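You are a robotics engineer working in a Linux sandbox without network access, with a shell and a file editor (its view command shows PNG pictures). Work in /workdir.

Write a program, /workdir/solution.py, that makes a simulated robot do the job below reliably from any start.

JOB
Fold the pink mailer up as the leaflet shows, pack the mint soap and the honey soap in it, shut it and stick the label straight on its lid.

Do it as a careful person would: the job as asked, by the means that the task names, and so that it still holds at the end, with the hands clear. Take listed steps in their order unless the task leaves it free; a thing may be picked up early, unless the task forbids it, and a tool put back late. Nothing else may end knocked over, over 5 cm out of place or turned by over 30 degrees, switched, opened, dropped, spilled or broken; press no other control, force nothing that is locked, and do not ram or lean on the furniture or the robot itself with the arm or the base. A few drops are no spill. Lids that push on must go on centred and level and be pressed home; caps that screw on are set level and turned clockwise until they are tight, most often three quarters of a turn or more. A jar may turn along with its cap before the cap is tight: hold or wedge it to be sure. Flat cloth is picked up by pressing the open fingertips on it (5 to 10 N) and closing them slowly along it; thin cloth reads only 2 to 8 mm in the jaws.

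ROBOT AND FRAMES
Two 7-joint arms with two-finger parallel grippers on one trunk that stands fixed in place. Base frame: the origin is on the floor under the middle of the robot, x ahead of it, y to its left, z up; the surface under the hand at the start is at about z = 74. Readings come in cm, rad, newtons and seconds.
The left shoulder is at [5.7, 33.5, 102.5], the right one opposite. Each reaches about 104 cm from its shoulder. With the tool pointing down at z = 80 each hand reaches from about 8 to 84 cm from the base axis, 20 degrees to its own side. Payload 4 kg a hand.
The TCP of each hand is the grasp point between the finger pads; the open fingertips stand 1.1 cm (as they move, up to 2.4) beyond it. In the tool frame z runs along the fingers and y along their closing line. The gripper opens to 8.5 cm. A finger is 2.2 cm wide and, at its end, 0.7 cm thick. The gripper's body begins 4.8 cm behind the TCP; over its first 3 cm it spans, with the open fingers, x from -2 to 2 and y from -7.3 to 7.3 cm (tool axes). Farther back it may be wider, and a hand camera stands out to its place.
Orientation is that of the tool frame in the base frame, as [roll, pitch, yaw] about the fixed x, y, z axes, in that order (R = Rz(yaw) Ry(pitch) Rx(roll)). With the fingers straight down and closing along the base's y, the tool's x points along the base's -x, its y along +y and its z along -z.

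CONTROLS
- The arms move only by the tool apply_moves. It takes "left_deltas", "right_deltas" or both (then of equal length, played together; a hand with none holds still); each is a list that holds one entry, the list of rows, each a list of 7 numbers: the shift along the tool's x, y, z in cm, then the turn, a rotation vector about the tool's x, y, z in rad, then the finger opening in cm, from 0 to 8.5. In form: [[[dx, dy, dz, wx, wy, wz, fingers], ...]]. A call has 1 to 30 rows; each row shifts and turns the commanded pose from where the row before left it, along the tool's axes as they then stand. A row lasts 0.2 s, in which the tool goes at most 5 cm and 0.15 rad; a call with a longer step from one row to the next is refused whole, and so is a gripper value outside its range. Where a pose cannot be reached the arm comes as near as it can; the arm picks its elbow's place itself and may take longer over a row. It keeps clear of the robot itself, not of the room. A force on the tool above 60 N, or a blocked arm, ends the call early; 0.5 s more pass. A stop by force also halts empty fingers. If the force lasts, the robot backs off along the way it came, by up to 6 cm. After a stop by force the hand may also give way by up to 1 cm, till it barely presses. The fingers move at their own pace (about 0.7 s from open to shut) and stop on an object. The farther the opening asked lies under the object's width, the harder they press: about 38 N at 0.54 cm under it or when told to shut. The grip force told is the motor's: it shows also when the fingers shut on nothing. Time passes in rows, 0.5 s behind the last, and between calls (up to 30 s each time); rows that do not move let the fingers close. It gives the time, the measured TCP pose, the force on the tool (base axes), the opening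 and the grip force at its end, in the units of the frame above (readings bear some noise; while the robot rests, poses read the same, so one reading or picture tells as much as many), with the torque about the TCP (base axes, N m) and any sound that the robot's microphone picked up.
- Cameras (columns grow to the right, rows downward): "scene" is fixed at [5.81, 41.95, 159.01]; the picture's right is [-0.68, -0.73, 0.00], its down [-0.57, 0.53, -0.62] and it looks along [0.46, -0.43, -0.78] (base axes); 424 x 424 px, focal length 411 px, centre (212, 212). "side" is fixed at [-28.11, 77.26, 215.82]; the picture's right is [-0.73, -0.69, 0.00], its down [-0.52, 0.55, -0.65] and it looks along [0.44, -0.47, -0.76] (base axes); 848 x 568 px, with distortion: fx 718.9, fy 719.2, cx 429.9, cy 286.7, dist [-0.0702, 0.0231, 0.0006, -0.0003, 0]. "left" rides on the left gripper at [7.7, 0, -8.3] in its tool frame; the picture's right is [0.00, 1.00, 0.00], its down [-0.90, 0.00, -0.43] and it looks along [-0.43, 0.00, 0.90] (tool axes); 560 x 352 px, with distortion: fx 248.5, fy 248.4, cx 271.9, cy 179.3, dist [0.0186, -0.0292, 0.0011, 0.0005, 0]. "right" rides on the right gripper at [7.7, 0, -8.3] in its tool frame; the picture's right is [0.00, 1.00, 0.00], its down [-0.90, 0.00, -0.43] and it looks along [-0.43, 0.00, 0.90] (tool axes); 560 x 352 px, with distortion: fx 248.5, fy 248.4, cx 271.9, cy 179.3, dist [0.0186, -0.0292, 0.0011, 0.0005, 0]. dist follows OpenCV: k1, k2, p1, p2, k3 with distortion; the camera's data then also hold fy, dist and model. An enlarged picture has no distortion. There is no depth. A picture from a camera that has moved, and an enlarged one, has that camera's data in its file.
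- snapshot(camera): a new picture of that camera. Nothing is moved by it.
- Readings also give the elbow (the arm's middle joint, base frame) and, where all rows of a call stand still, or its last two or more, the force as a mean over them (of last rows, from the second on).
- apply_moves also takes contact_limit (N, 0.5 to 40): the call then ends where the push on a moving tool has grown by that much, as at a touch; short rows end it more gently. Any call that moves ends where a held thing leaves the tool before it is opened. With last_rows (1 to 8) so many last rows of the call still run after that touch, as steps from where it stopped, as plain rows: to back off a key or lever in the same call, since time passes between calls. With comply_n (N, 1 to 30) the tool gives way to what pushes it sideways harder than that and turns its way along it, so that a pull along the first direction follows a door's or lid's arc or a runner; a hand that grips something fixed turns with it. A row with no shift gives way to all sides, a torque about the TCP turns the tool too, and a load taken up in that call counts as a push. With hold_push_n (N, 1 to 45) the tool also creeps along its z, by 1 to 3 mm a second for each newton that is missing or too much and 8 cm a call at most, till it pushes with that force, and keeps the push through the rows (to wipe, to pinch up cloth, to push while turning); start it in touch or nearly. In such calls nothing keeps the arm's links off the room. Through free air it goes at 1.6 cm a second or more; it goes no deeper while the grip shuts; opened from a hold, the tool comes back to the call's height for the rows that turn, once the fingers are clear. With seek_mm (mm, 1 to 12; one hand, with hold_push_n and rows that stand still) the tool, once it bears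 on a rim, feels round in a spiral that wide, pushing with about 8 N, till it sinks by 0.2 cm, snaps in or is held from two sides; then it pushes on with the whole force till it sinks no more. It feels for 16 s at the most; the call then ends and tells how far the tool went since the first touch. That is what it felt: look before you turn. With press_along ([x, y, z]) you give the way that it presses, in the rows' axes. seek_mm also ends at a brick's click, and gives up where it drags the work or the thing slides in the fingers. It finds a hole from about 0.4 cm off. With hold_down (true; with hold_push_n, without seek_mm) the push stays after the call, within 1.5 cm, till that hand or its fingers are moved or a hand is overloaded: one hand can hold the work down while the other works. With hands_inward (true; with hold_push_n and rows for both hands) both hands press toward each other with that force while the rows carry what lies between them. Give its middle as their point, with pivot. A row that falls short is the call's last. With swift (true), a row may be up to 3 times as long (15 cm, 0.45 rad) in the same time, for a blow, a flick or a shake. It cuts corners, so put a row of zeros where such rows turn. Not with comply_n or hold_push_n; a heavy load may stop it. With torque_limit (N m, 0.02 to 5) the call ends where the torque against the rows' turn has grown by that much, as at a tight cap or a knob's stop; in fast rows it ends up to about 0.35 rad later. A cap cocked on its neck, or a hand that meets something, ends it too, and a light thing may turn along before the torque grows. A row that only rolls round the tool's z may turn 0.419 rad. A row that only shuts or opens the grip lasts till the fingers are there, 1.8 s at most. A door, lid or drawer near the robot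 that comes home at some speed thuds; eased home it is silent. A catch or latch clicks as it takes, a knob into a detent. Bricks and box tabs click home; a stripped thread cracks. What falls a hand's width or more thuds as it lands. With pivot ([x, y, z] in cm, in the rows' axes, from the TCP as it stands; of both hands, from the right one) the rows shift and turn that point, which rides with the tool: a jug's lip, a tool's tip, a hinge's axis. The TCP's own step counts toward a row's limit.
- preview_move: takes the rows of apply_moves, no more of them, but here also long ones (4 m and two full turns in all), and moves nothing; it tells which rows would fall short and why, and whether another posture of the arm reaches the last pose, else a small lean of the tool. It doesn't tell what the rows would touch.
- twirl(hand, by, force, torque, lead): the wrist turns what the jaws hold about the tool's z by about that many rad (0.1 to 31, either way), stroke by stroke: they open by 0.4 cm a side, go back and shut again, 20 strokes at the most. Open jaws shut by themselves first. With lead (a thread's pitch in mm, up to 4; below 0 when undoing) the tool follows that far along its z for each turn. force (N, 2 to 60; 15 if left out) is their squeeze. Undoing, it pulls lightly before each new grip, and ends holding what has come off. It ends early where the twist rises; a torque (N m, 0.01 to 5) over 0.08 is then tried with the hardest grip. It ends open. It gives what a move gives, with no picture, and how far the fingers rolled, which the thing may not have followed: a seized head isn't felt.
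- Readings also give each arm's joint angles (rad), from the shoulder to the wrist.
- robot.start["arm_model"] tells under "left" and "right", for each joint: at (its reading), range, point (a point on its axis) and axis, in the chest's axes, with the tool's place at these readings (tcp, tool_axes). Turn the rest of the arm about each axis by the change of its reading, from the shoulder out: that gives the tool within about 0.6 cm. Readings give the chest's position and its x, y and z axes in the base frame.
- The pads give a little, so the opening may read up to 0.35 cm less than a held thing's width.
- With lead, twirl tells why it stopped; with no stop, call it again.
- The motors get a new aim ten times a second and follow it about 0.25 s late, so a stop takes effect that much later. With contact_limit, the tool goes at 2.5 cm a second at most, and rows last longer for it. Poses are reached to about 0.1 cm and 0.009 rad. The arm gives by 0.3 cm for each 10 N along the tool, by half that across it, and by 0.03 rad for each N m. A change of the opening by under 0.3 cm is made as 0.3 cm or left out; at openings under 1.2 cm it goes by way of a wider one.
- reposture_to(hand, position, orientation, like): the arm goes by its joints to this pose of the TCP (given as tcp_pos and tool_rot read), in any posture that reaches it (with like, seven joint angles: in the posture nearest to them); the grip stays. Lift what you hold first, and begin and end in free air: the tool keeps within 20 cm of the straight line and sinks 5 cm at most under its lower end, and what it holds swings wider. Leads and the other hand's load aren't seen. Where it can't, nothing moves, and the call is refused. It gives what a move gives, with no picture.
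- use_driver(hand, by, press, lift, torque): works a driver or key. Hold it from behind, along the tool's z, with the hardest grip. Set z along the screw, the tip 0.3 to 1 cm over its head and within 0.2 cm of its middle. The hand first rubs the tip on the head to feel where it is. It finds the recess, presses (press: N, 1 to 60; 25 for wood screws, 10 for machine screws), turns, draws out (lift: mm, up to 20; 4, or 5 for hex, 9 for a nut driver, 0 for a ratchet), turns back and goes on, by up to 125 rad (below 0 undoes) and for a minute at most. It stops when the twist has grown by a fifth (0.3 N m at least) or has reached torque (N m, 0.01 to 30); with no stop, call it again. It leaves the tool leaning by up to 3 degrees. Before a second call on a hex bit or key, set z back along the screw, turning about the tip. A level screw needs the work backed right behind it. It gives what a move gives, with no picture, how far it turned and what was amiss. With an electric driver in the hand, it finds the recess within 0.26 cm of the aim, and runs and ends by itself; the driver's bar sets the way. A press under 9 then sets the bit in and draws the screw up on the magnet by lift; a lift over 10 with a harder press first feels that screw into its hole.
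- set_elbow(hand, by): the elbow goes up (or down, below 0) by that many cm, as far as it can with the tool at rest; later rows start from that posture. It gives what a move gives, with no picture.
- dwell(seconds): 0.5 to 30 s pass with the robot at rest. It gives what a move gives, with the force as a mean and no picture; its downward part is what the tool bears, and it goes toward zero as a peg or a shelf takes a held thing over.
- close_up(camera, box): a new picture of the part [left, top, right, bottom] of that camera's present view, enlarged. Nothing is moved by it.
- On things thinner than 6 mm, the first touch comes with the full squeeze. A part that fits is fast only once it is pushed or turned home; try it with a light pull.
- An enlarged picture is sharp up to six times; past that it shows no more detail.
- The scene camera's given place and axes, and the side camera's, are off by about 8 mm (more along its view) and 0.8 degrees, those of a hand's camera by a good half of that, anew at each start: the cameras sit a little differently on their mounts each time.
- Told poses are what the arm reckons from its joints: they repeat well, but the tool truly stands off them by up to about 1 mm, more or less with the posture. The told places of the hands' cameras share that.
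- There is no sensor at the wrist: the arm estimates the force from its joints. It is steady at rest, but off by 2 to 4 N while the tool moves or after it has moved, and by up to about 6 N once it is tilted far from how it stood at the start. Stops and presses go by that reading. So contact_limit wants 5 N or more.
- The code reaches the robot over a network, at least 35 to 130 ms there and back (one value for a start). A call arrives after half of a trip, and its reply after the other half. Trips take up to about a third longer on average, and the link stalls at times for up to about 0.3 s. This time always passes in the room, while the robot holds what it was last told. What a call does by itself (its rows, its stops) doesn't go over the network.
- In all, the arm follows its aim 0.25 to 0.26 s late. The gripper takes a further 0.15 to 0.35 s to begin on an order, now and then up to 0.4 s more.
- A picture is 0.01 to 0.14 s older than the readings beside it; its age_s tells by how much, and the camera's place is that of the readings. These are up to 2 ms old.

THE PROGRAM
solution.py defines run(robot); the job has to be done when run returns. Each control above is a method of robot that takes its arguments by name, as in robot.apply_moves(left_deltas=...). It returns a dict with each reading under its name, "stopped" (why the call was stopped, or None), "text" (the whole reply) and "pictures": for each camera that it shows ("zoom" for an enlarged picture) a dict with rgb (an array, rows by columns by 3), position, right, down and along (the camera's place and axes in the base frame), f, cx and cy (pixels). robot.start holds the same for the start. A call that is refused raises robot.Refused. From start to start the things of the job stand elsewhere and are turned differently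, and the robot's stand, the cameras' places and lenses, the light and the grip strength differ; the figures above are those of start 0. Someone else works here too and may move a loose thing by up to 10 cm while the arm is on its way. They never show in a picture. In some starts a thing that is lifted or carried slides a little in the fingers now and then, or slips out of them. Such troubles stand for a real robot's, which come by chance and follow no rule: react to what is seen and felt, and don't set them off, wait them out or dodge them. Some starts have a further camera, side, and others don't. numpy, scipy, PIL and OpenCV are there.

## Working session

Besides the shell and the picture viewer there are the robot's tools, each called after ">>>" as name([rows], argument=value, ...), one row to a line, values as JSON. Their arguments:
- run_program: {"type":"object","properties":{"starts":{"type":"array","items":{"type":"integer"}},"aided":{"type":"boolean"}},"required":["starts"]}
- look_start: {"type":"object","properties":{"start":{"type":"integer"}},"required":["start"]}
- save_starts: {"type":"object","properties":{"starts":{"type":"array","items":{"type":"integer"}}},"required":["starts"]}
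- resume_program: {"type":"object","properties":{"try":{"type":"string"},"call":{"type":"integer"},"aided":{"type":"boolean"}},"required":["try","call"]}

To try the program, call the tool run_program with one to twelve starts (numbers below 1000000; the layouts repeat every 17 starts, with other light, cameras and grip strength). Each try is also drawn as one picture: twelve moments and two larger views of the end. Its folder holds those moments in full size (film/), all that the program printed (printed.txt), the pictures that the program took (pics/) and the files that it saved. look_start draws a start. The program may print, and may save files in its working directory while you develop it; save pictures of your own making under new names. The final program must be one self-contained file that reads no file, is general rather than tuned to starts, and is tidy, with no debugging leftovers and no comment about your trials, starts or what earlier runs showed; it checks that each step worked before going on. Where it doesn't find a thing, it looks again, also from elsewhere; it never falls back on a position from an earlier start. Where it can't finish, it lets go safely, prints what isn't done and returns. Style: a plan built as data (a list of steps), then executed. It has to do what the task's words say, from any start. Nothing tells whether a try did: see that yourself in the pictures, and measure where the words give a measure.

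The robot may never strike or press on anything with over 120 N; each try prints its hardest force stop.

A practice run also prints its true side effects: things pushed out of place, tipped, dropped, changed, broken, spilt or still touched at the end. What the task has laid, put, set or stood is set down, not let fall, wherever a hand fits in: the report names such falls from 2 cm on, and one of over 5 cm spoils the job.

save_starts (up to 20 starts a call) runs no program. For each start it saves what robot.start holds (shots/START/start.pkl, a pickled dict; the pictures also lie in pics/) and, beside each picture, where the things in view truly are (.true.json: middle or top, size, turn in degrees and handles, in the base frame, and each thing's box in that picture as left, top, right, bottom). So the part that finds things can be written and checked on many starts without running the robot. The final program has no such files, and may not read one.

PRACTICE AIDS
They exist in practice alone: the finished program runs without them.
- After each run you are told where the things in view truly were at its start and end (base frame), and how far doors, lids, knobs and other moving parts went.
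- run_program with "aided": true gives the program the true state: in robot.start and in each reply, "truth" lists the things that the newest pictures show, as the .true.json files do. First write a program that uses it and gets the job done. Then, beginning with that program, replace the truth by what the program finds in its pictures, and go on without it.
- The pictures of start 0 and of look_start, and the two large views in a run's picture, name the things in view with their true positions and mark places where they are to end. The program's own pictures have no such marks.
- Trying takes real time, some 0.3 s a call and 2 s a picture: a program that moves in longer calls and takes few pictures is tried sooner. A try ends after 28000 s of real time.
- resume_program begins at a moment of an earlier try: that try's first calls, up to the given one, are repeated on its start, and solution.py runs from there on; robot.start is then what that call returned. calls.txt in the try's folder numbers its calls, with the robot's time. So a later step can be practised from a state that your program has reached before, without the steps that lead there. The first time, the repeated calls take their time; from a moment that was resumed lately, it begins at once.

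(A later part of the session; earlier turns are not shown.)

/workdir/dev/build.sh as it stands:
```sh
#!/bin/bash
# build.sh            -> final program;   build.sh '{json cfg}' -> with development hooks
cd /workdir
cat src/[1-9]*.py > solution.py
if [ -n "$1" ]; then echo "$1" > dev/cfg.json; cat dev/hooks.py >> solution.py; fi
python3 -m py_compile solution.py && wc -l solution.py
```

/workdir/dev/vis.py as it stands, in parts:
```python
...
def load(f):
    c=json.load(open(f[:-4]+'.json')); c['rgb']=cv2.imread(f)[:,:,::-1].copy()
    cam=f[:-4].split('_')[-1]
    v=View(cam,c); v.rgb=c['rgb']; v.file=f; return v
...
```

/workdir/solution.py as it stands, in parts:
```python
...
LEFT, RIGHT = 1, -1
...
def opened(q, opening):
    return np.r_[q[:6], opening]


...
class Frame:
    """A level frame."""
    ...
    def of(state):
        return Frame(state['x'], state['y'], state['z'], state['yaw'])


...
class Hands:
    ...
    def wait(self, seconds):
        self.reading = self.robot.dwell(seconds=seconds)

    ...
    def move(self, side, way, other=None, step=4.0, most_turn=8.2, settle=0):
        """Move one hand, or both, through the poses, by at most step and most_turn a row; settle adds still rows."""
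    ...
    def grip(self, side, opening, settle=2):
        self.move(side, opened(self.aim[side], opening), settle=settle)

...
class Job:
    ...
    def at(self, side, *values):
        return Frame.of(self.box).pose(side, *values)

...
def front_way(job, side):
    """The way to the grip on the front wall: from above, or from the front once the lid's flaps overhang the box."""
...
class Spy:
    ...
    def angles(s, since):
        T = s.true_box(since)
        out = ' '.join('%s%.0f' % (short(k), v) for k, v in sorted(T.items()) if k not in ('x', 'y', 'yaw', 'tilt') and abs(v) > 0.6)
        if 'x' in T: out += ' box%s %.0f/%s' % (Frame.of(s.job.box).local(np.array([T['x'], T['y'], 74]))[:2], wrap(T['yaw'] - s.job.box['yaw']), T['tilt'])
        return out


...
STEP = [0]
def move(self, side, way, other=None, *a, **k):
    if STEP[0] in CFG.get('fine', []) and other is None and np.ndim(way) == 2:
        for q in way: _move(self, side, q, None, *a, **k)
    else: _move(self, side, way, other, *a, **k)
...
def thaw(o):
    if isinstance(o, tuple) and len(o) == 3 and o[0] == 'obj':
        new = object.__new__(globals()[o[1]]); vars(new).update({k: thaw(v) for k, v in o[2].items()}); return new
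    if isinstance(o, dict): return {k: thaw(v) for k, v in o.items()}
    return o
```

```bash
cd /workdir && awk '/^STEP 9 /,/^STEP 10 |^FAILED/' runs/059_start74/log.txt | cut -c1-220 | head -90
```

```text
STEP 9 call 195 t384 roll the left wall over
    196 t385 rise_to:663 l[0 1 0]g8.53 r[-3  3  1]g4.05 lbe89 lfe92 lt1 L1 rbe88 box[0.1 0. ] -0/0 
    198 t393 approach:727 l[0 0 0]g8.53 r[-2  1  2]g4.05 B82 F84 lfe92 L1 rbe88 rfe90 box[0.1 0. ] -0/0 
  glance@200 ag 0.98 d 0.00 0.1 mailer
    201 t394 approach:730 l[0 0 0]g8.53 r[-2 -1  2]g4.05 B82 F84 lfe92 L1 rbe88 rfe90 box[0.1 0. ] -0/0 
    202 t395 grip_front:1021 l[0 0 0]g8.53 r[-1  1  2]g4.05 B82 F84 lbe89 lfe92 L1 rbe88 rfe90 box[0.1 0. ] -0/0 
    203 t396 grip:599 l[0 0 0]g8.53 r[-2  1  1]g1.32 B82 F84 lbe89 lfe92 L1 rbe88 rfe90 box[0.1 0. ] -0/0 
    204 t398 grip:599 l[0 0 0]g8.53 r[-2  1  1]g0.20 B81 F89 lbe89 lfe92 L1 rbe88 rfe90 box[0.1 0. ] -0/0 
    205 t399 rise_to:663 l[-1  2 -1]g0.00 r[-2  1  1]g0.20 B81 F89 lbe89 lfe92 L1 rbe88 rfe90 box[0.1 0. ] -0/0 
    207 t405 straighten_back:1092 l[0 1 0]g0.00 r[-2  2  2]g0.20 B81 F89 lfe92 L1 rbe88 rfe90 box[0.1 0. ] -0/0 
    208 t406 straighten_back:1093 l[2 1 0]g0.00 r[-2  2  2]g0.20 B92 F90 lfe92 L3 rbe88 rfe90 box[0.1 0. ] -0/1 
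    209 t408 straighten_back:1094 l[-1  0  0]g0.00 r[-2  2  1]g0.20 B89 F89 lfe92 L1 rbe88 rfe90 box[0.1 0. ] -0/0 
    211 t414 roll_wall:1112 l[0 1 1]g0.00 r[-5  3  3]g0.20 B88 F89 lt1 L1 rbe88 rfe90 ro22 box[ 0.1 -0.7] -0/22 
    212 t416 roll_wall:1113 l[0 4 0]g0.00 r[-4  1  2]g0.20 B88 F89 lbe89 lfe92 li1 lo2 lt1 rbe88 rfe90 ro21 box[ 0.1 -0.8] -0/21 
    213 t417 roll_wall:1114 l[-1  2 -1]g0.00 r[-1  0  5]g0.20 B88 F89 lbe89 lfe92 li6 lo49 lt7 rbe88 rfe90 ro7 box[ 0.1 -0.1] -0/0 
    214 t419 roll_wall:1115 l[0 2 0]g4.47 r[-1  0  4]g0.20 B88 F89 lbe89 lfe92 li4 lo86 lt5 rbe88 rfe90 ro7 box[-0.  -0.1] -0/0 
    215 t422 roll_wall:1116 l[ 1 -1 -2]g1.80 r[-1  1  5]g0.20 B88 F89 lbe90 lfe91 li58 lo90 lt102 rbe88 rfe90 ro7 box[-0.   0.1] -0/0 
    216 t423 latch_wall:1132 l[ 0 -4 -1]g1.55 r[-1  2  4]g0.20 B88 F89 lbe89 lfe89 li66 lo89 lt99 rbe88 rfe90 ro7 box[-0.   0.2] -0/0 
    217 t425 grip:599 l[ 1 -2  2]g1.32 r[-1  3  3]g0.20 B88 F89 lbe89 lfe89 li82 lo89 lt86 rbe88 rfe90 ro7 box[-0.   0.1] -0/0 
    218 t426 grip:599 l[ 0 -2  0]g1.40 r[-1  3  3]g0.20 B88 F89 lbe89 lfe89 li80 lo89 lt88 rbe88 rfe90 ro7 box[-0.   0.1] -0/0 
    219 t428 latch_wall:1135 l[ 2 -8 11]g1.52 r[0 7 1]g0.20 B88 F89 lbe89 lfe89 li86 lo89 lt84 rbe88 rfe90 ro7 box[-0.   0.3] -0/0 
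    220 t430 latch_wall:1136 l[1 0 0]g2.55 r[-2  4  4]g0.20 B88 F89 lbe89 lfe89 li82 lo89 lt87 rbe88 rfe90 ro7 box[0.1 0. ] -0/0 
    221 t431 back_off:605 l[ 0  1 -2]g2.52 r[-2  2  5]g0.20 B88 F89 lbe89 lfe89 li47 lo53 lt57 rbe88 rfe90 ro7 box[ 0.1 -0.1] -0/0 
    222 t433 latch_wall:1140 l[-3  2  1]g0.68 r[0 1 3]g0.25 B88 F88 lbe89 lfe89 li44 lo40 lt60 rbe88 rfe90 ro7 box[ 0.6 -0.3] -2/0 
    223 t435 latch_wall:1140 l[-4  2  6]g0.45 r[0 2 1]g0.25 B88 F88 lbe88 lfe89 li52 lo30 lt73 rbe88 rfe90 ro7 box[ 0.6 -0.4] -2/0 
    224 t436 latch_wall:1140 l[-7  3 18]g0.45 r[0 2 0]g0.25 B88 F88 lbe89 lfe89 li52 lo30 lt73 rbe88 rfe90 ro7 box[ 0.6 -0.4] -2/0 
    225 t438 latch_wall:1144 l[ 0  1 -2]g3.00 r[-3  2  1]g0.20 F89 lbe89 lfe89 li46 lo39 lt55 L1 rbe88 rfe90 ro7 box[-0.  0.] -0/0 
    226 t440 latch_wall:1132 l[0 1 0]g1.27 r[-3  0  2]g0.20 B91 F89 lbe93 lfe93 li72 lo14 lt93 rbe88 rfe90 ro7 box[0.1 0. ] -0/0 
    227 t441 grip:599 l[-1  1 -1]g0.20 r[-3  0  2]g0.20 B91 F89 lbe90 lfe90 li72 lo8 lt92 rbe88 rfe90 ro7 box[0.1 0. ] -0/0 
    228 t443 grip:599 l[-1  1  0]g1.27 r[-3  0  2]g0.20 B90 F89 lbe89 lfe90 li72 lo7 lt91 rbe88 rfe90 ro7 box[-0.  0.] -0/0 
    229 t445 latch_wall:1135 l[ 0 -1  4]g1.35 r[-2  1  2]g0.20 B89 F89 lbe89 lfe89 li85 lt94 rbe88 rfe90 ro7 box[-0.  0.] -0/0 
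    230 t446 latch_wall:1136 l[0 2 0]g2.45 r[-3  1  2]g0.20 B89 F89 lbe89 lfe90 li82 lo4 lt100 rbe88 rfe90 ro7 box[-0.  0.] -0/0 
    231 t447 back_off:605 l[ 1  1 -2]g2.45 r[-4  1  2]g0.20 B88 F89 lbe89 lfe91 li81 lo17 lt100 rbe88 rfe90 ro7 box[0.1 0. ] -0/0 
    232 t450 latch_wall:1140 l[0 1 0]g0.00 r[-4  1  2]g0.20 F89 lbe89 lfe91 li81 lo17 lt101 rbe88 rfe90 ro7 box[0.1 0. ] -0/0 
    233 t452 latch_wall:1140 l[2 1 1]g0.00 r[-4  1  2]g0.20 F89 lbe89 lfe91 li81 lo17 lt101 rbe88 rfe90 ro7 box[0.1 0. ] -0/0 
    234 t453 latch_wall:1140 l[0 1 0]g0.00 r[-4  1  2]g0.20 F89 lbe89 lfe91 li81 lo17 lt101 rbe88 rfe90 ro7 box[0.1 0. ] -0/0 
    235 t455 latch_wall:1144 l[ 1  2 -1]g3.00 r[-4  1  3]g0.20 F89 lbe89 lfe91 li80 lo17 lt101 rbe88 rfe90 ro7 box[0.1 0. ] -0/0 
    236 t456 latch_wall:1132 l[0 0 1]g1.27 r[-4  1  2]g0.20 B83 F89 lbe91 lfe93 li78 lo17 lt99 rbe88 rfe90 ro7 box[0.1 0. ] -0/0 
    237 t458 grip:599 l[-1  1  1]g0.20 r[-4  0  3]g0.20 B83 F89 lbe90 lfe91 li80 lo7 lt98 rbe88 rfe90 ro7 box[0.1 0. ] -0/0 
    238 t459 grip:599 l[-1  1  1]g1.27 r[-4  1  2]g0.20 B82 F89 lbe91 lfe91 li72 lo11 lt91 rbe88 rfe90 ro7 box[-0.  0.] -0/0 
    239 t461 latch_wall:1135 l[-1 -2  4]g1.35 r[-4  2  2]g0.20 B82 F89 lbe89 lfe89 li85 lt95 rbe88 rfe90 ro7 box[-0.  0.] -0/0 
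    240 t462 latch_wall:1136 l[ 1  2 -1]g2.45 r[-4  0  2]g0.20 B82 F89 lbe89 lfe90 li83 lo4 lt100 rbe88 rfe90 ro7 box[-0.  0.] -0/0 
    241 t463 back_off:605 l[0 1 0]g2.45 r[-4  0  2]g0.20 F89 lbe89 lfe92 li47 lo20 lt56 rbe88 rfe90 ro7 box[-0.  0.] -0/0 
    242 t466 latch_wall:1140 l[-2  1 -1]g0.00 r[-4  0  2]g0.20 F89 lbe89 lfe92 li47 lo20 lt55 rbe88 rfe90 ro7 box[-0.  0.] -0/0 
    243 t468 latch_wall:1140 l[0 1 0]g0.00 r[-4  0  2]g0.20 F89 lbe89 lfe92 li47 lo20 lt55 rbe88 rfe90 ro7 box[-0.  0.] -0/0 
    244 t469 latch_wall:1140 l[0 0 0]g0.00 r[-4  0  2]g0.20 F89 lbe89 lfe92 li47 lo20 lt55 rbe88 rfe90 ro7 box[-0.  0.] -0/0 
    245 t471 latch_wall:1144 l[ 1  0 -1]g3.00 r[-3  0  2]g0.20 F89 lbe89 lfe92 li47 lo20 lt55 rbe88 rfe90 ro7 box[0.1 0. ] -0/0 
    246 t473 latch_wall:1145 l[ 1  1 -3]g0.00 r[-3  0  2]g0.20 B78 F89 lfe92 rbe88 rfe90 ro7 box[-0.  0.] -0/0 
    247 t474 grip:599 l[ 0  1 -3]g0.00 r[-3  2  3]g4.00 B78 F84 lfe92 rbe88 rfe90 ro7 box[-0.  0.] -0/0 
    248 t475 release_front:1028 l[ 1  1 -3]g0.00 r[-3  2  2]g4.00 F84 li47 rbe88 rfe90 ro7 box[-0.  0.] -0/0 
    249 t477 rise_to:663 l[ 0  1 -1]g8.53 r[-4  2  2]g4.00 B78 F84 lfe92 rbe88 rfe90 ro7 box[-0.  0.] -0/0 
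    251 t489 rise_to:663 l[0 0 0]g8.53 r[-4  1  2]g8.53 lbe89 li47 lo20 lt55 rbe88 box[-0.  0.] -0/0 
  look@254 (47.8 13.6 -1.4) ag 0.87 err 0.03 0.02 -0.4 F84/? B78/? lfe90/? lbe90/89 lo19/20 lt90/55 li90/47 rfe90/? rbe90/88
    255 t496 rise_to:663 l[1 1 0]g8.53 r[-1  2  2]g4.00 lbe89 lfe92 li47 lo20 lt55 box[-0. -0.] 0/0 
    257 t503 approach:727 l[ 0 -1 -1]g8.53 r[-2  2  3]g4.00 B78 F84 lfe92 rbe88 rfe90 ro7 box[-0. -0.] 0/0 
  glance@259 ag 0.92 d 0.04 0.1 mailer
    260 t504 approach:730 l[ 0  0 -1]g8.53 r[-3 -1  2]g4.00 B78 F84 lfe92 rbe88 rfe90 ro7 box[-0. -0.] 0/0 
    261 t505 grip_front:1021 l[ 0  0 -1]g8.53 r[-1  0  1]g4.00 B78 F84 lbe89 lfe92 rbe88 rfe90 ro7 box[-0. -0.] 0/0 
    262 t506 grip:599 l[ 0  0 -1]g8.53 r[-2  1  1]g1.27 B78 F84 lbe89 lfe92 rbe88 rfe90 ro7 box[-0. -0.] 0/0 
    263 t508 grip:599 l[ 0  0 -1]g8.53 r[-2  1  1]g0.20 B78 F89 lbe89 lfe92 rbe88 rfe90 ro7 box[ 0.1 -0.1] -1/0 
    264 t510 rise_to:663 l[0 0 0]g0.00 r[-2  1  1]g0.20 B78 F89 lbe89 lfe92 rbe88 rfe90 ro7 box[ 0.1 -0.1] -1/0 
    266 t515 straighten_back:1092 l[0 1 0]g0.00 r[-1  1  1]g0.20 B78 F89 lfe92 rbe88 rfe90 ro7 box[ 0.1 -0.1] -1/0 
    267 t517 straighten_back:1093 l[ 1  0 -1]g0.00 r[-1  1  1]g0.20 B92 F90 lfe92 L3 rbe88 rfe90 ro7 box[-0.  -0.1] -1/1 
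    268 t519 straighten_back:1094 l[ 0  2 -1]g0.00 r[-1  1  2]g0.20 B89 F89 lfe92 L1 rbe88 rfe90 ro7 box[ 0.1 -0.1] -1/0 
    270 t525 roll_wall:1112 l[0 0 0]g0.00 r[-3  3  2]g0.20 B88 F89 lfe92 lt55 L1 rbe88 rfe90 ro22 box[-0.  -0.8] -1/22 
    271 t526 roll_wall:1113 l[1 3 0]g0.00 r[-4  3  3]g0.20 B88 F89 lbe89 lfe92 li47 lo20 lt55 rbe88 rfe90 ro22 box[-0.  -0.8] -1/22 
    272 t528 roll_wall:1114 l[0 1 0]g0.00 r[-3  1  4]g0.20 B88 F89 lbe89 lfe92 li47 lo19 lt55 rbe88 rfe90 ro8 box[-0.  -0.1] 0/0 
    273 t529 roll_wall:1115 l[1 2 1]g4.53 r[-3  0  5]g0.20 B88 F89 lbe89 lfe92 li48 lo20 lt58 rbe88 rfe90 ro8 box[-0.  -0.1] 0/0 
    274 t533 roll_wall:1116 l[1 4 4]g4.05 r[-3 -1  6]g0.20 B88 F89 lbe144 lfe147 li43 lo42 lt80 rbe88 rfe90 ro8 box[ 0.1 -0.3] -1/0 
    275 t534 latch_wall:1132 l[ 1 -1  4]g4.00 r[-3 -1  6]g0.20 B86 F89 lbe128 lfe137 li44 lo39 lt79 rbe88 rfe90 ro8 box[-0.  -0.3] -1/0 
    276 t540 grip:599 l[1 0 4]g4.00 r[-2 -1  6]g0.20 B86 F89 lbe126 lfe136 li44 lo39 lt79 rbe88 rfe90 ro8 box[-0.  -0.3] -1/0 
    277 t547 grip:599 l[1 2 4]g3.92 r[-2  0  6]g0.20 B85 F89 lbe124 lfe133 li45 lo38 lt79 rbe88 rfe90 ro8 box[ 0.1 -0.3] -1/0 
    278 t550 latch_wall:1135 l[ 1 -2  3]g1.85 r[-3  3  4]g0.20 B85 F89 lbe89 lfe139 li80 lt88 rbe88 rfe90 ro8 box[-0.   0.1] 0/0 
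    279 t551 latch_wall:1136 l[ 0 -2  1]g2.75 r[-3  3  4]g0.20 B85 F89 lbe89 lfe150 li83 lt87 rbe88 rfe90 ro8 box[-0.   0.1] 0/0 
    280 t552 back_off:605 l[ 0  2 -1]g2.52 r[-2  1  4]g0.20 B85 F89 lbe89 lfe92 li44 lo13 lt56 rbe88 rfe90 ro8 box[-0.  -0.1] -1/0 
    281 t555 latch_wall:1140 l[-1  1  0]g0.00 r[-2  3  4]g0.20 F89 lbe89 lfe92 li44 lo13 lt56 L1 rbe88 rfe90 ro8 box[ 0.1 -0.1] -1/0 
    282 t557 latch_wall:1140 l[0 0 1]g0.00 r[-2  2  4]g0.20 B85 F89 lbe89 lfe92 li44 lo13 lt56 rbe88 rfe90 ro8 box[ 0.1 -0.1] -1/0 
    283 t558 latch_wall:1140 l[ 0  0 -1]g0.00 r[-2  2  4]g0.20 B85 F89 lbe89 lfe92 li44 lo13 lt56 rbe88 rfe90 ro8 box[ 0.1 -0.1] -1/0 
    284 t560 latch_wall:1144 l[ 0  1 -1]g3.00 r[-2  2  4]g0.20 F89 lbe89 lfe92 li44 lo13 lt56 L1 rbe88 rfe90 ro8 box[ 0.1 -0.1] -1/0 
    285 t562 latch_wall:1132 l[0 0 1]g1.27 r[-2  2  4]g0.20 B85 F89 lbe89 lfe92 li43 lo12 lt55 rbe88 rfe90 ro8 box[ 0.1 -0.1] -1/0 
    286 t564 grip:599 l[ 0 -1  0]g0.20 r[-2  2  4]g0.20 B85 F89 lbe89 lfe89 li43 lo13 lt55 rbe88 rfe90 ro8 box[ 0.1 -0.1] -1/0 
    287 t565 grip:599 l[0 1 1]g1.27 r[-2  2  3]g0.20 B85 F89 lbe89 lfe89 li42 lo12 lt54 rbe88 rfe90 ro8 box[ 0.1 -0.1] -1/0 
    288 t567 latch_wall:1135 l[-1  2  1]g1.27 r[-1  3  4]g0.20 B92 F89 lbe89 lfe79 li39 lo6 lt49 rbe88 rfe90 ro8 box[ 0.1 -0.1] -1/0 
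    289 t568 latch_wall:1136 l[0 1 0]g2.48 r[-2  2  4]g0.20 B89 F89 lbe89 lfe79 li39 lo9 lt48 rbe88 rfe90 ro8 box[ 0.1 -0.1] -1/0 
    290 t570 back_off:605 l[ 1  2 -2]g2.48 r[-2  2  4]g0.20 B89 F89 lbe89 lfe79 li39 lo13 lt48 rbe88 rfe90 ro8 box[-0.  -0.1] -1/0 
    291 t572 latch_wall:1140 l[ 0  2 -1]g0.00 r[-2  2  4]g0.20 F89 lbe89 lfe79 li39 lo13 lt48 L1 rbe88 rfe90 ro8 box[-0.  -0.1] -1/0 
    292 t574 latch_wall:1140 l[-1  1  0]g0.00 r[-1  2  4]g0.20 F89 lbe89 lfe79 li39 lo13 lt48 L1 rbe88 rfe90 ro8 box[-0.  -0.1] -1/0 
    293 t575 latch_wall:1140 l[0 1 1]g0.00 r[-2  1  3]g0.20 F89 lbe89 lfe79 li39 lo13 lt48 L1 rbe88 rfe90 ro8 box[-0.  -0.1] -1/0 
    294 t577 latch_wall:1144 l[-1  0 -1]g3.00 r[-2  2  3]g0.20 F89 lbe89 lfe79 li39 lo13 lt48 L1 rbe88 rfe90 ro8 box[-0.  -0.1] -1/0 
    295 t579 latch_wall:1132 l[1 2 0]g1.27 r[-1  2  4]g0.20 B89 F89 lbe89 lfe83 li39 lo13 lt48 rbe88 rfe90 ro8 box[-0.  -0.1] -1/0 
```

```bash
cd /workdir && for d in runs/05[1-9]_start*; do [ -f $d/log.txt ] || continue; awk -v d=$d '/^STEP 9 /{s="l"} /^STEP 10 /{s="r"} /^STEP 11 /{s=""} s!="" && /roll_wall/{n=0; out=""} s!="" && /^    [0-9]/{ if ($0 ~ /latch_wall/ && n==0) n=1; if (n>=1 && n<=9) { g=$0; if (s=="l") {sub(/.* l\[[^]]*\]g/,"",g)} else {sub(/.* r\[[^]]*\]g/,"",g)}; sub(/ .*/,"",g); i=""; t=""; o=""; for(k=1;k<=NF;k++){ if($k ~ "^"s"i[0-9]") i=substr($k,3); if($k ~ "^"s"t[0-9]") t=substr($k,3); if($k ~ "^"s"o[0-9]") o=substr($k,3); if ($k ~ /^B[0-9]/) b=$k}; if (n!=3 && n!=5) out=out" | g"g" "o"/"t"/"i ($0 ~ /click/ ? " CLICK":""); n++; if (n==9) print substr(d,6), s, b, out } }' $d/log.txt; done | cut -c1-200
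```

```text
051_start0 l B89  | g1.47 89/93/73 | g0.64 90/74/107 | g1.41 90/88/92 CLICK | g2.49 90/88/91 | g0.00 /88/ | g0.00 /88/
051_start0 r B89  | g1.43 89/92/75 | g0.64 90/74/106 | g1.36 90/89/92 CLICK | g2.49 90/88/91 | g0.00 // | g0.00 //
051_start1 l B88  | g1.57 89/96/69 | g0.64 90/74/106 | g1.40 90/89/92 CLICK | g2.49 90/89/91 | g0.00 /89/ | g0.00 /89/
051_start1 r B89  | g1.51 89/96/69 | g0.64 90/74/106 | g1.37 90/89/92 CLICK | g2.49 90/88/91 | g0.00 // | g0.00 //
051_start11 l B88  | g1.48 89/93/73 | g0.64 90/74/106 | g1.37 90/89/92 CLICK | g2.49 90/88/91 | g0.00 /88/ | g0.00 /88/
051_start11 r B89  | g1.29 89/84/86 | g0.64 90/73/108 | g1.37 90/89/91 CLICK | g2.49 90/88/91 | g0.00 // | g0.00 //
051_start3 l B88  | g1.52 89/93/73 | g0.63 90/74/106 | g1.41 90/87/93 | g2.48 90/87/92 | g0.00 90/87/92 | g0.00 90/89/91 CLICK
051_start3 r B89  | g1.55 89/99/65 | g0.63 90/74/106 | g1.37 90/90/91 CLICK | g2.44 90/89/90 | g0.00 // | g0.00 //
052_start12 l B88  | g1.48 89/92/74 | g0.64 90/74/106 | g1.36 90/88/92 CLICK | g2.48 90/88/92 | g0.00 /88/ | g0.00 /88/
052_start12 r B89  | g1.52 89/94/72 | g0.64 90/74/106 | g1.40 90/89/92 CLICK | g2.48 90/88/91 | g0.00 // | g0.00 //
052_start37 l B89  | g1.52 89/95/70 | g0.64 90/74/106 | g1.36 90/87/93 | g2.48 90/87/92 | g0.00 90/87/92 | g0.00 90/89/90 CLICK
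052_start37 r B89  | g1.52 89/95/71 | g0.64 90/74/106 | g1.41 90/88/92 CLICK | g2.48 90/88/91 | g0.00 // | g0.00 //
052_start38 l B89  | g1.60 89/99/66 | g0.65 90/74/107 | g1.31 90/88/92 CLICK | g2.53 90/88/91 | g0.00 /88/ | g0.00 /88/
052_start38 r B89  | g1.60 89/98/66 | g0.65 90/74/107 | g1.37 90/88/92 CLICK | g2.49 90/88/91 | g0.00 // | g0.00 //
052_start39 l B88  | g1.51 89/93/73 | g0.63 90/74/106 | g1.36 90/88/93 | g2.48 90/88/92 | g0.00 90/88/92 | g0.00 90/89/90 CLICK
052_start39 r B89  | g1.51 89/94/72 | g0.63 90/75/106 | g1.36 90/88/92 CLICK | g2.48 90/88/91 | g0.00 // | g0.00 //
052_start40 l B88  | g1.51 89/95/70 | g0.65 90/74/107 | g1.40 90/88/92 CLICK | g2.51 90/88/91 | g0.00 /88/ | g0.00 /88/
052_start40 r B89  | g1.49 89/94/72 | g0.65 90/74/106 | g1.40 90/89/92 CLICK | g2.51 90/88/91 | g0.00 // | g0.00 //
052_start41 l B88  | g1.56 89/98/67 | g0.64 90/75/106 | g1.40 90/89/92 CLICK | g2.53 90/88/91 | g0.00 /88/ | g0.00 /88/
052_start41 r B89  | g1.56 89/97/68 | g0.64 90/74/107 | g1.40 90/89/91 CLICK | g2.48 90/89/90 | g0.00 // | g0.00 //
058_start54 l B88  | g1.60 89/98/66 | g0.64 90/74/106 | g1.36 90/88/92 CLICK | g2.48 90/88/91 | g0.00 /88/ | g0.00 /88/
058_start54 r B89  | g1.56 89/98/67 | g0.64 90/75/106 | g1.44 90/89/92 CLICK | g2.52 90/88/91 | g0.00 // | g0.00 //
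058_start59 l B88  | g1.40 89/87/81 | g0.65 90/72/108 | g1.35 90/88/92 CLICK | g2.47 90/88/91 | g0.00 /88/ | g0.00 /88/
058_start59 r B89  | g1.56 89/95/70 | g0.65 90/74/106 | g1.40 90/89/91 CLICK | g2.52 90/89/90 | g0.00 // | g0.00 //
058_start64 l B88  | g1.51 89/94/71 | g0.65 90/74/106 | g1.39 90/89/92 CLICK | g2.48 90/88/91 | g0.00 /88/ | g0.00 /88/
058_start64 r B88  | g1.56 89/97/68 | g0.65 90/74/107 | g1.39 90/87/94 | g2.48 90/87/93 | g0.00 90/87/93 | g0.00 90/88/91 CLICK
058_start65 l B88  | g1.32 90/82/97 | g1.32 90/82/97 | g0.64 90/84/96 | g1.37 90/89/91 CLICK | g2.49 90/89/90 | g2.49 90/89/90
058_start65 r B89  | g1.51 89/93/73 | g0.64 90/75/105 | g1.37 90/89/92 CLICK | g2.49 90/88/91 | g0.00 // | g0.00 //
058_start66 l B88  | g1.56 89/94/71 | g0.64 90/74/107 | g1.40 90/89/92 CLICK | g2.53 90/88/91 | g0.00 /88/ | g0.00 /88/
058_start66 r B89  | g1.56 89/98/66 | g0.64 90/74/106 | g1.40 90/89/91 CLICK | g2.53 90/89/90 | g0.00 // | g0.00 //
058_start67 l B88  | g1.60 89/100/64 | g0.63 90/79/102 | g1.36 90/89/92 CLICK | g2.48 90/89/91 | g0.00 /89/ | g0.00 /89/
058_start67 r B89  | g1.60 89/99/66 | g0.63 90/74/106 | g1.36 90/89/92 CLICK | g2.44 90/88/91 | g0.00 // | g0.00 //
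059_start12 l B88  | g1.56 89/97/68 | g0.64 90/74/106 | g1.36 90/89/91 CLICK | g2.48 90/88/91 | g0.00 /88/ | g0.00 /88/
059_start12 r B89  | g1.52 89/93/73 | g0.64 90/74/106 | g1.36 90/89/92 CLICK | g2.48 90/88/91 | g0.00 // | g0.00 //
059_start56 l B88  | g1.55 89/96/70 | g0.65 90/73/107 | g1.40 90/89/92 CLICK | g2.52 90/89/91 | g0.00 /89/ | g0.00 /89/
059_start56 r B89  | g1.48 89/93/74 | g0.65 90/74/107 | g1.35 90/88/92 CLICK | g2.48 90/88/91 | g0.00 // | g0.00 //
059_start60 l B88  | g1.44 89/92/74 | g0.63 90/72/108 | g1.35 90/88/93 | g2.49 90/87/92 | g0.00 90/87/92 | g0.00 90/88/92 CLICK
059_start60 r B89  | g1.41 89/90/78 | g0.63 90/73/107 | g1.41 90/88/92 CLICK | g2.49 90/88/91 | g0.00 // | g0.00 //
059_start70 l B88  | g1.59 89/98/66 | g1.37 90/87/82 | g1.55 89/87/82 | g2.52 51/56/44 | g0.22 40/60/47 | g0.00 39/61/48
059_start70 l B87  | g1.63 89/100/64 | g1.37 89/88/80 | g1.55 89/87/81 | g2.48 89/87/81 | g0.00 89/88/80 | g0.00 89/90/77
059_start70 l B88  | g1.48 89/92/74 | g0.63 90/76/105 | g1.41 90/92/88 | g2.48 90/92/87 | g0.00 /92/ | g0.00 /92/
059_start70 r B89  | g1.59 89/100/64 | g1.26 89/83/87 | g1.48 90/89/91 CLICK | g2.48 90/89/90 | g0.00 // | g0.00 //
059_start74 l B88  | g1.55 89/99/66 | g1.32 89/86/82 | g1.52 89/84/86 | g2.52 53/57/47 | g0.68 40/60/44 | g0.45 30/73/52
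059_start74 l B85  | g4.00 39/79/44 | g4.00 39/79/44 | g1.85 /88/80 | g2.52 13/56/44 | g0.00 13/56/44 | g0.00 13/56/44
059_start74 l B85  | g1.27 13/93/70 | g0.20 4/93/70 | g1.40 /88/88 | g2.52 19/56/46 | g0.00 19/56/46 | g0.00 19/56/46
059_start74 l B84  | g1.32 12/86/77 | g0.20 7/86/78 | g1.40 /84/92 | g2.48 17/55/52 | g0.00 17/55/52 | g0.00 17/55/52
059_start75 l B89  | g1.51 89/95/71 | g0.65 90/74/106 | g1.39 90/89/91 CLICK | g2.48 90/89/90 | g0.00 /89/ | g0.00 /89/
059_start75 r B89  | g1.48 89/91/77 | g0.65 90/74/106 | g1.36 90/89/92 CLICK | g2.45 90/88/91 | g0.00 // | g0.00 //
```

```bash
cd /workdir && cat > dev/exp.sh <<'EOF'
#!/bin/bash
# exp.sh FOLDER STEP  (body of experiment on stdin; has job, hands, spy, show)
cd /workdir
dev/build.sh '{}' >/dev/null
cat >> solution.py <<PY


def run(robot):
    global LOG
    LOG = open('log.txt', 'w')
    spy = Spy(robot)
    job, spy.calls = pickle.load(open('/workdir/runs/$1/step_$2.pkl', 'rb'))
    job = thaw(job); job.robot = job.hands.robot = spy; spy.job = job; hands = job.hands
    def show(tag=''):
        F = Frame.of(job.box)
        print(tag, ' '.join(h[0] + str((np.array(hands.reading[h + '_wrist_force']) @ F.axes).round().astype(int)) + 'g%.2f/%.0fN' % (hands.reading[h + '_grip_width'], hands.reading[h + '_gripper_force']) for h in ('left', 'right')), spy.angles(spy.calls), 'CLICK' if 'click' in hands.reading['text'] else '')
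PY
sed 's/^/    /' >> solution.py
python3 -m py_compile solution.py
EOF
chmod +x dev/exp.sh
dev/exp.sh 059_start74 9 <<'EOF'
side = LEFT
def astride(y, z, opening, lean=0): return job.at(side, -0.4, y, z, 0, -22, lean, opening)
hands.aim[LEFT] = astride(8.85, 2.6, 1.3); hands.aim[RIGHT] = opened(front_way(job, RIGHT)[-1], 0)
hands.grip(side, 0); show('pinch high')
hands.grip(side, 1.8); show('open')
hands.move(side, astride(8.85, 1.1, 1.8), step=0.5, settle=1); show('down')
hands.grip(side, 0); show('pinch low')
hands.wait(2); hands.grip(side, 0); show('wait')
EOF
grep -n "" runs/059_start74/calls.txt | sed -n 214,220p | cut -c1-160
```

```text
214:214 418.7 s apply_moves
215:215 422.0 s apply_moves
216:216 423.2 s apply_moves
217:217 424.8 s apply_moves
218:218 426.4 s apply_moves
219:219 428.4 s apply_moves
220:220 429.6 s apply_moves
```

>>> resume_program(try="059_start74", call=216, aided=true)

```text
start 74: the program ran to its end; ended at 433 s after 6 calls; force stops 0; side effects: so mailer front is still touched; so mailer left side is still touched; so mailer left inner is still touched; picture: runs/060_start74/film.png
truly, at the start (base frame, cm): pink mailer middle [41.4, -3.6, 74.1], turned -86.0 degrees; mint soap middle [46.0, 29.6, 75.0], turned 86.0 degrees; pink mailer inside top [41.8, -3.6, 74.2], turned -86.0 degrees; honey soap middle [32.3, 27.3, 75.0], turned -114.0 degrees; label middle [57.8, -23.7, 81.5], turned -65.0 degrees; label stand middle [60.9, -22.2, 77.7], turned -65.0 degrees; pink mailer right back ear middle [49.6, -14.1, 74.1], turned to 0.0 degrees (shut 90.0, open 0.0); pink mailer right lid wing middle [57.4, -12.9, 74.1], turned to 0.0 degrees (shut 90.0, open 0.0); pink mailer right wall top middle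 [42.3, -18.5, 74.1], turned to -0.0 degrees (shut 90.0, open 0.0); pink mailer right inner wall middle [42.5, -21.5, 74.1], turned to -0.0 degrees (shut 90.0, open 0.0); pink mailer right outer wall middle [42.1, -15.5, 74.1], turned to -0.0 degrees (shut 90.0, open 0.0); pink mailer left inner wall middle [40.2, 14.3, 74.1], turned to -0.0 degrees (shut 90.0, open 0.0); pink mailer left wall top middle [40.4, 11.3, 74.1], turned to -0.0 degrees (shut 90.0, open 0.0); pink mailer back wall middle [49.1, -3.1, 74.1], turned to -0.0 degrees (shut 90.0, open 0.0); pink mailer lid middle [56.6, -2.6, 74.1], turned to -0.0 degrees (shut 90.0, open 0.0); pink mailer left outer wall middle [40.6, 8.3, 74.1], turned to -0.0 degrees (shut 90.0, open 0.0)
truly, at the end (base frame, cm): pink mailer middle [47.8, 13.6, 74.1], turned -91.0 degrees; mint soap middle [46.1, 42.5, 75.0], turned 30.0 degrees; pink mailer inside top [48.2, 13.6, 74.2], turned -91.0 degrees; honey soap middle [44.0, 53.0, 75.0], turned 30.0 degrees; label middle [57.8, -23.7, 81.5], turned -65.0 degrees; pink mailer left inner wall middle [48.0, 22.2, 77.1], turned to 105.9 degrees (shut 90.0, open 0.0); pink mailer left outer wall middle [48.0, 22.7, 76.9], turned to 90.0 degrees (shut 90.0, open 0.0); pink mailer left front ear middle [45.2, 22.5, 76.8], turned to 89.5 degrees (shut 90.0, open 0.0); pink mailer left wall top middle [48.0, 22.4, 79.8], turned to 74.5 degrees (shut 90.0, open 0.0); pink mailer left back ear middle [50.9, 22.4, 76.8], turned to 89.5 degrees (shut 90.0, open 0.0); pink mailer right front ear middle [44.9, 4.8, 76.8], turned to 90.1 degrees (shut 90.0, open 0.0); pink mailer front wall middle [42.9, 13.7, 76.9], turned to 89.1 degrees (shut 90.0, open 0.0); pink mailer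 right back ear middle [50.6, 4.6, 76.8], turned to 88.2 degrees (shut 90.0, open 0.0); pink mailer right outer wall middle [47.7, 1.7, 74.5], turned to 7.3 degrees (shut 90.0, open 0.0); pink mailer left lid wing middle [53.2, 23.8, 84.6], turned to 0.1 degrees (shut 90.0, open 0.0); pink mailer back wall middle [52.8, 13.5, 76.9], turned to 88.1 degrees (shut 90.0, open 0.0)
truly, parts that move: pink mailer right back ear turns from 90 (shut) to 0 (open) degrees: 0 at the start, -21.8 to 155.7 on the way, 88.2 at the end; pink mailer right lid wing turns from 90 (shut) to 0 (open) degrees: 0 at the start, 0 to 0.1 on the way, 0.1 at the end; pink mailer right wall top turns from 90 (shut) to 0 (open) degrees: -0 at the start, -0 to 0.4 on the way, 0.4 at the end; pink mailer right inner wall turns from 90 (shut) to 0 (open) degrees: -0 at the start, -0 to 0.1 on the way, 0.1 at the end; pink mailer right outer wall turns from 90 (shut) to 0 (open) degrees: -0 at the start, -0 to 21.9 on the way, 7.3 at the end; pink mailer left inner wall turns from 90 (shut) to 0 (open) degrees: -0 at the start, -0 to 106.7 on the way, 105.9 at the end; pink mailer left wall top turns from 90 (shut) to 0 (open) degrees: -0 at the start, -0 to 102.5 on the way, 74.5 at the end; pink mailer back wall turns from 90 (shut) to 0 (open) degrees: -0 at the start, -0 to 149.8 on the way, 88.1 at the end
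pinch high l[ 1 -2  2]g1.32/22N r[-1  3  3]g0.20/16N B88 F89 lbe89 lfe89 li82 lo89 lt86 rbe88 rfe90 ro7 box[-0.   0.1] -0/0 
open l[0 0 0]g1.85/0N r[-1  2  4]g0.20/16N B88 F89 lbe89 lfe89 li81 lo89 lt87 rbe88 rfe90 ro7 box[-0.  0.] -0/0 
down l[ 0 -3  6]g1.93/2N r[-1  2  4]g0.20/16N B88 F89 lbe89 lfe89 li79 lo89 lt89 rbe88 rfe90 ro7 box[-0.  0.] -0/0 
pinch low l[-1  1  4]g0.65/22N r[-1  2  3]g0.20/16N B88 F89 lbe90 lfe90 li107 lo90 lt74 rbe88 rfe90 ro7 box[-0.  0.] -0/0 
wait l[0 2 6]g0.65/22N r[-1  1  3]g0.20/16N B88 F89 lbe90 lfe90 li106 lo90 lt74 rbe88 rfe90 ro7 box[-0.  0.] -0/0
```

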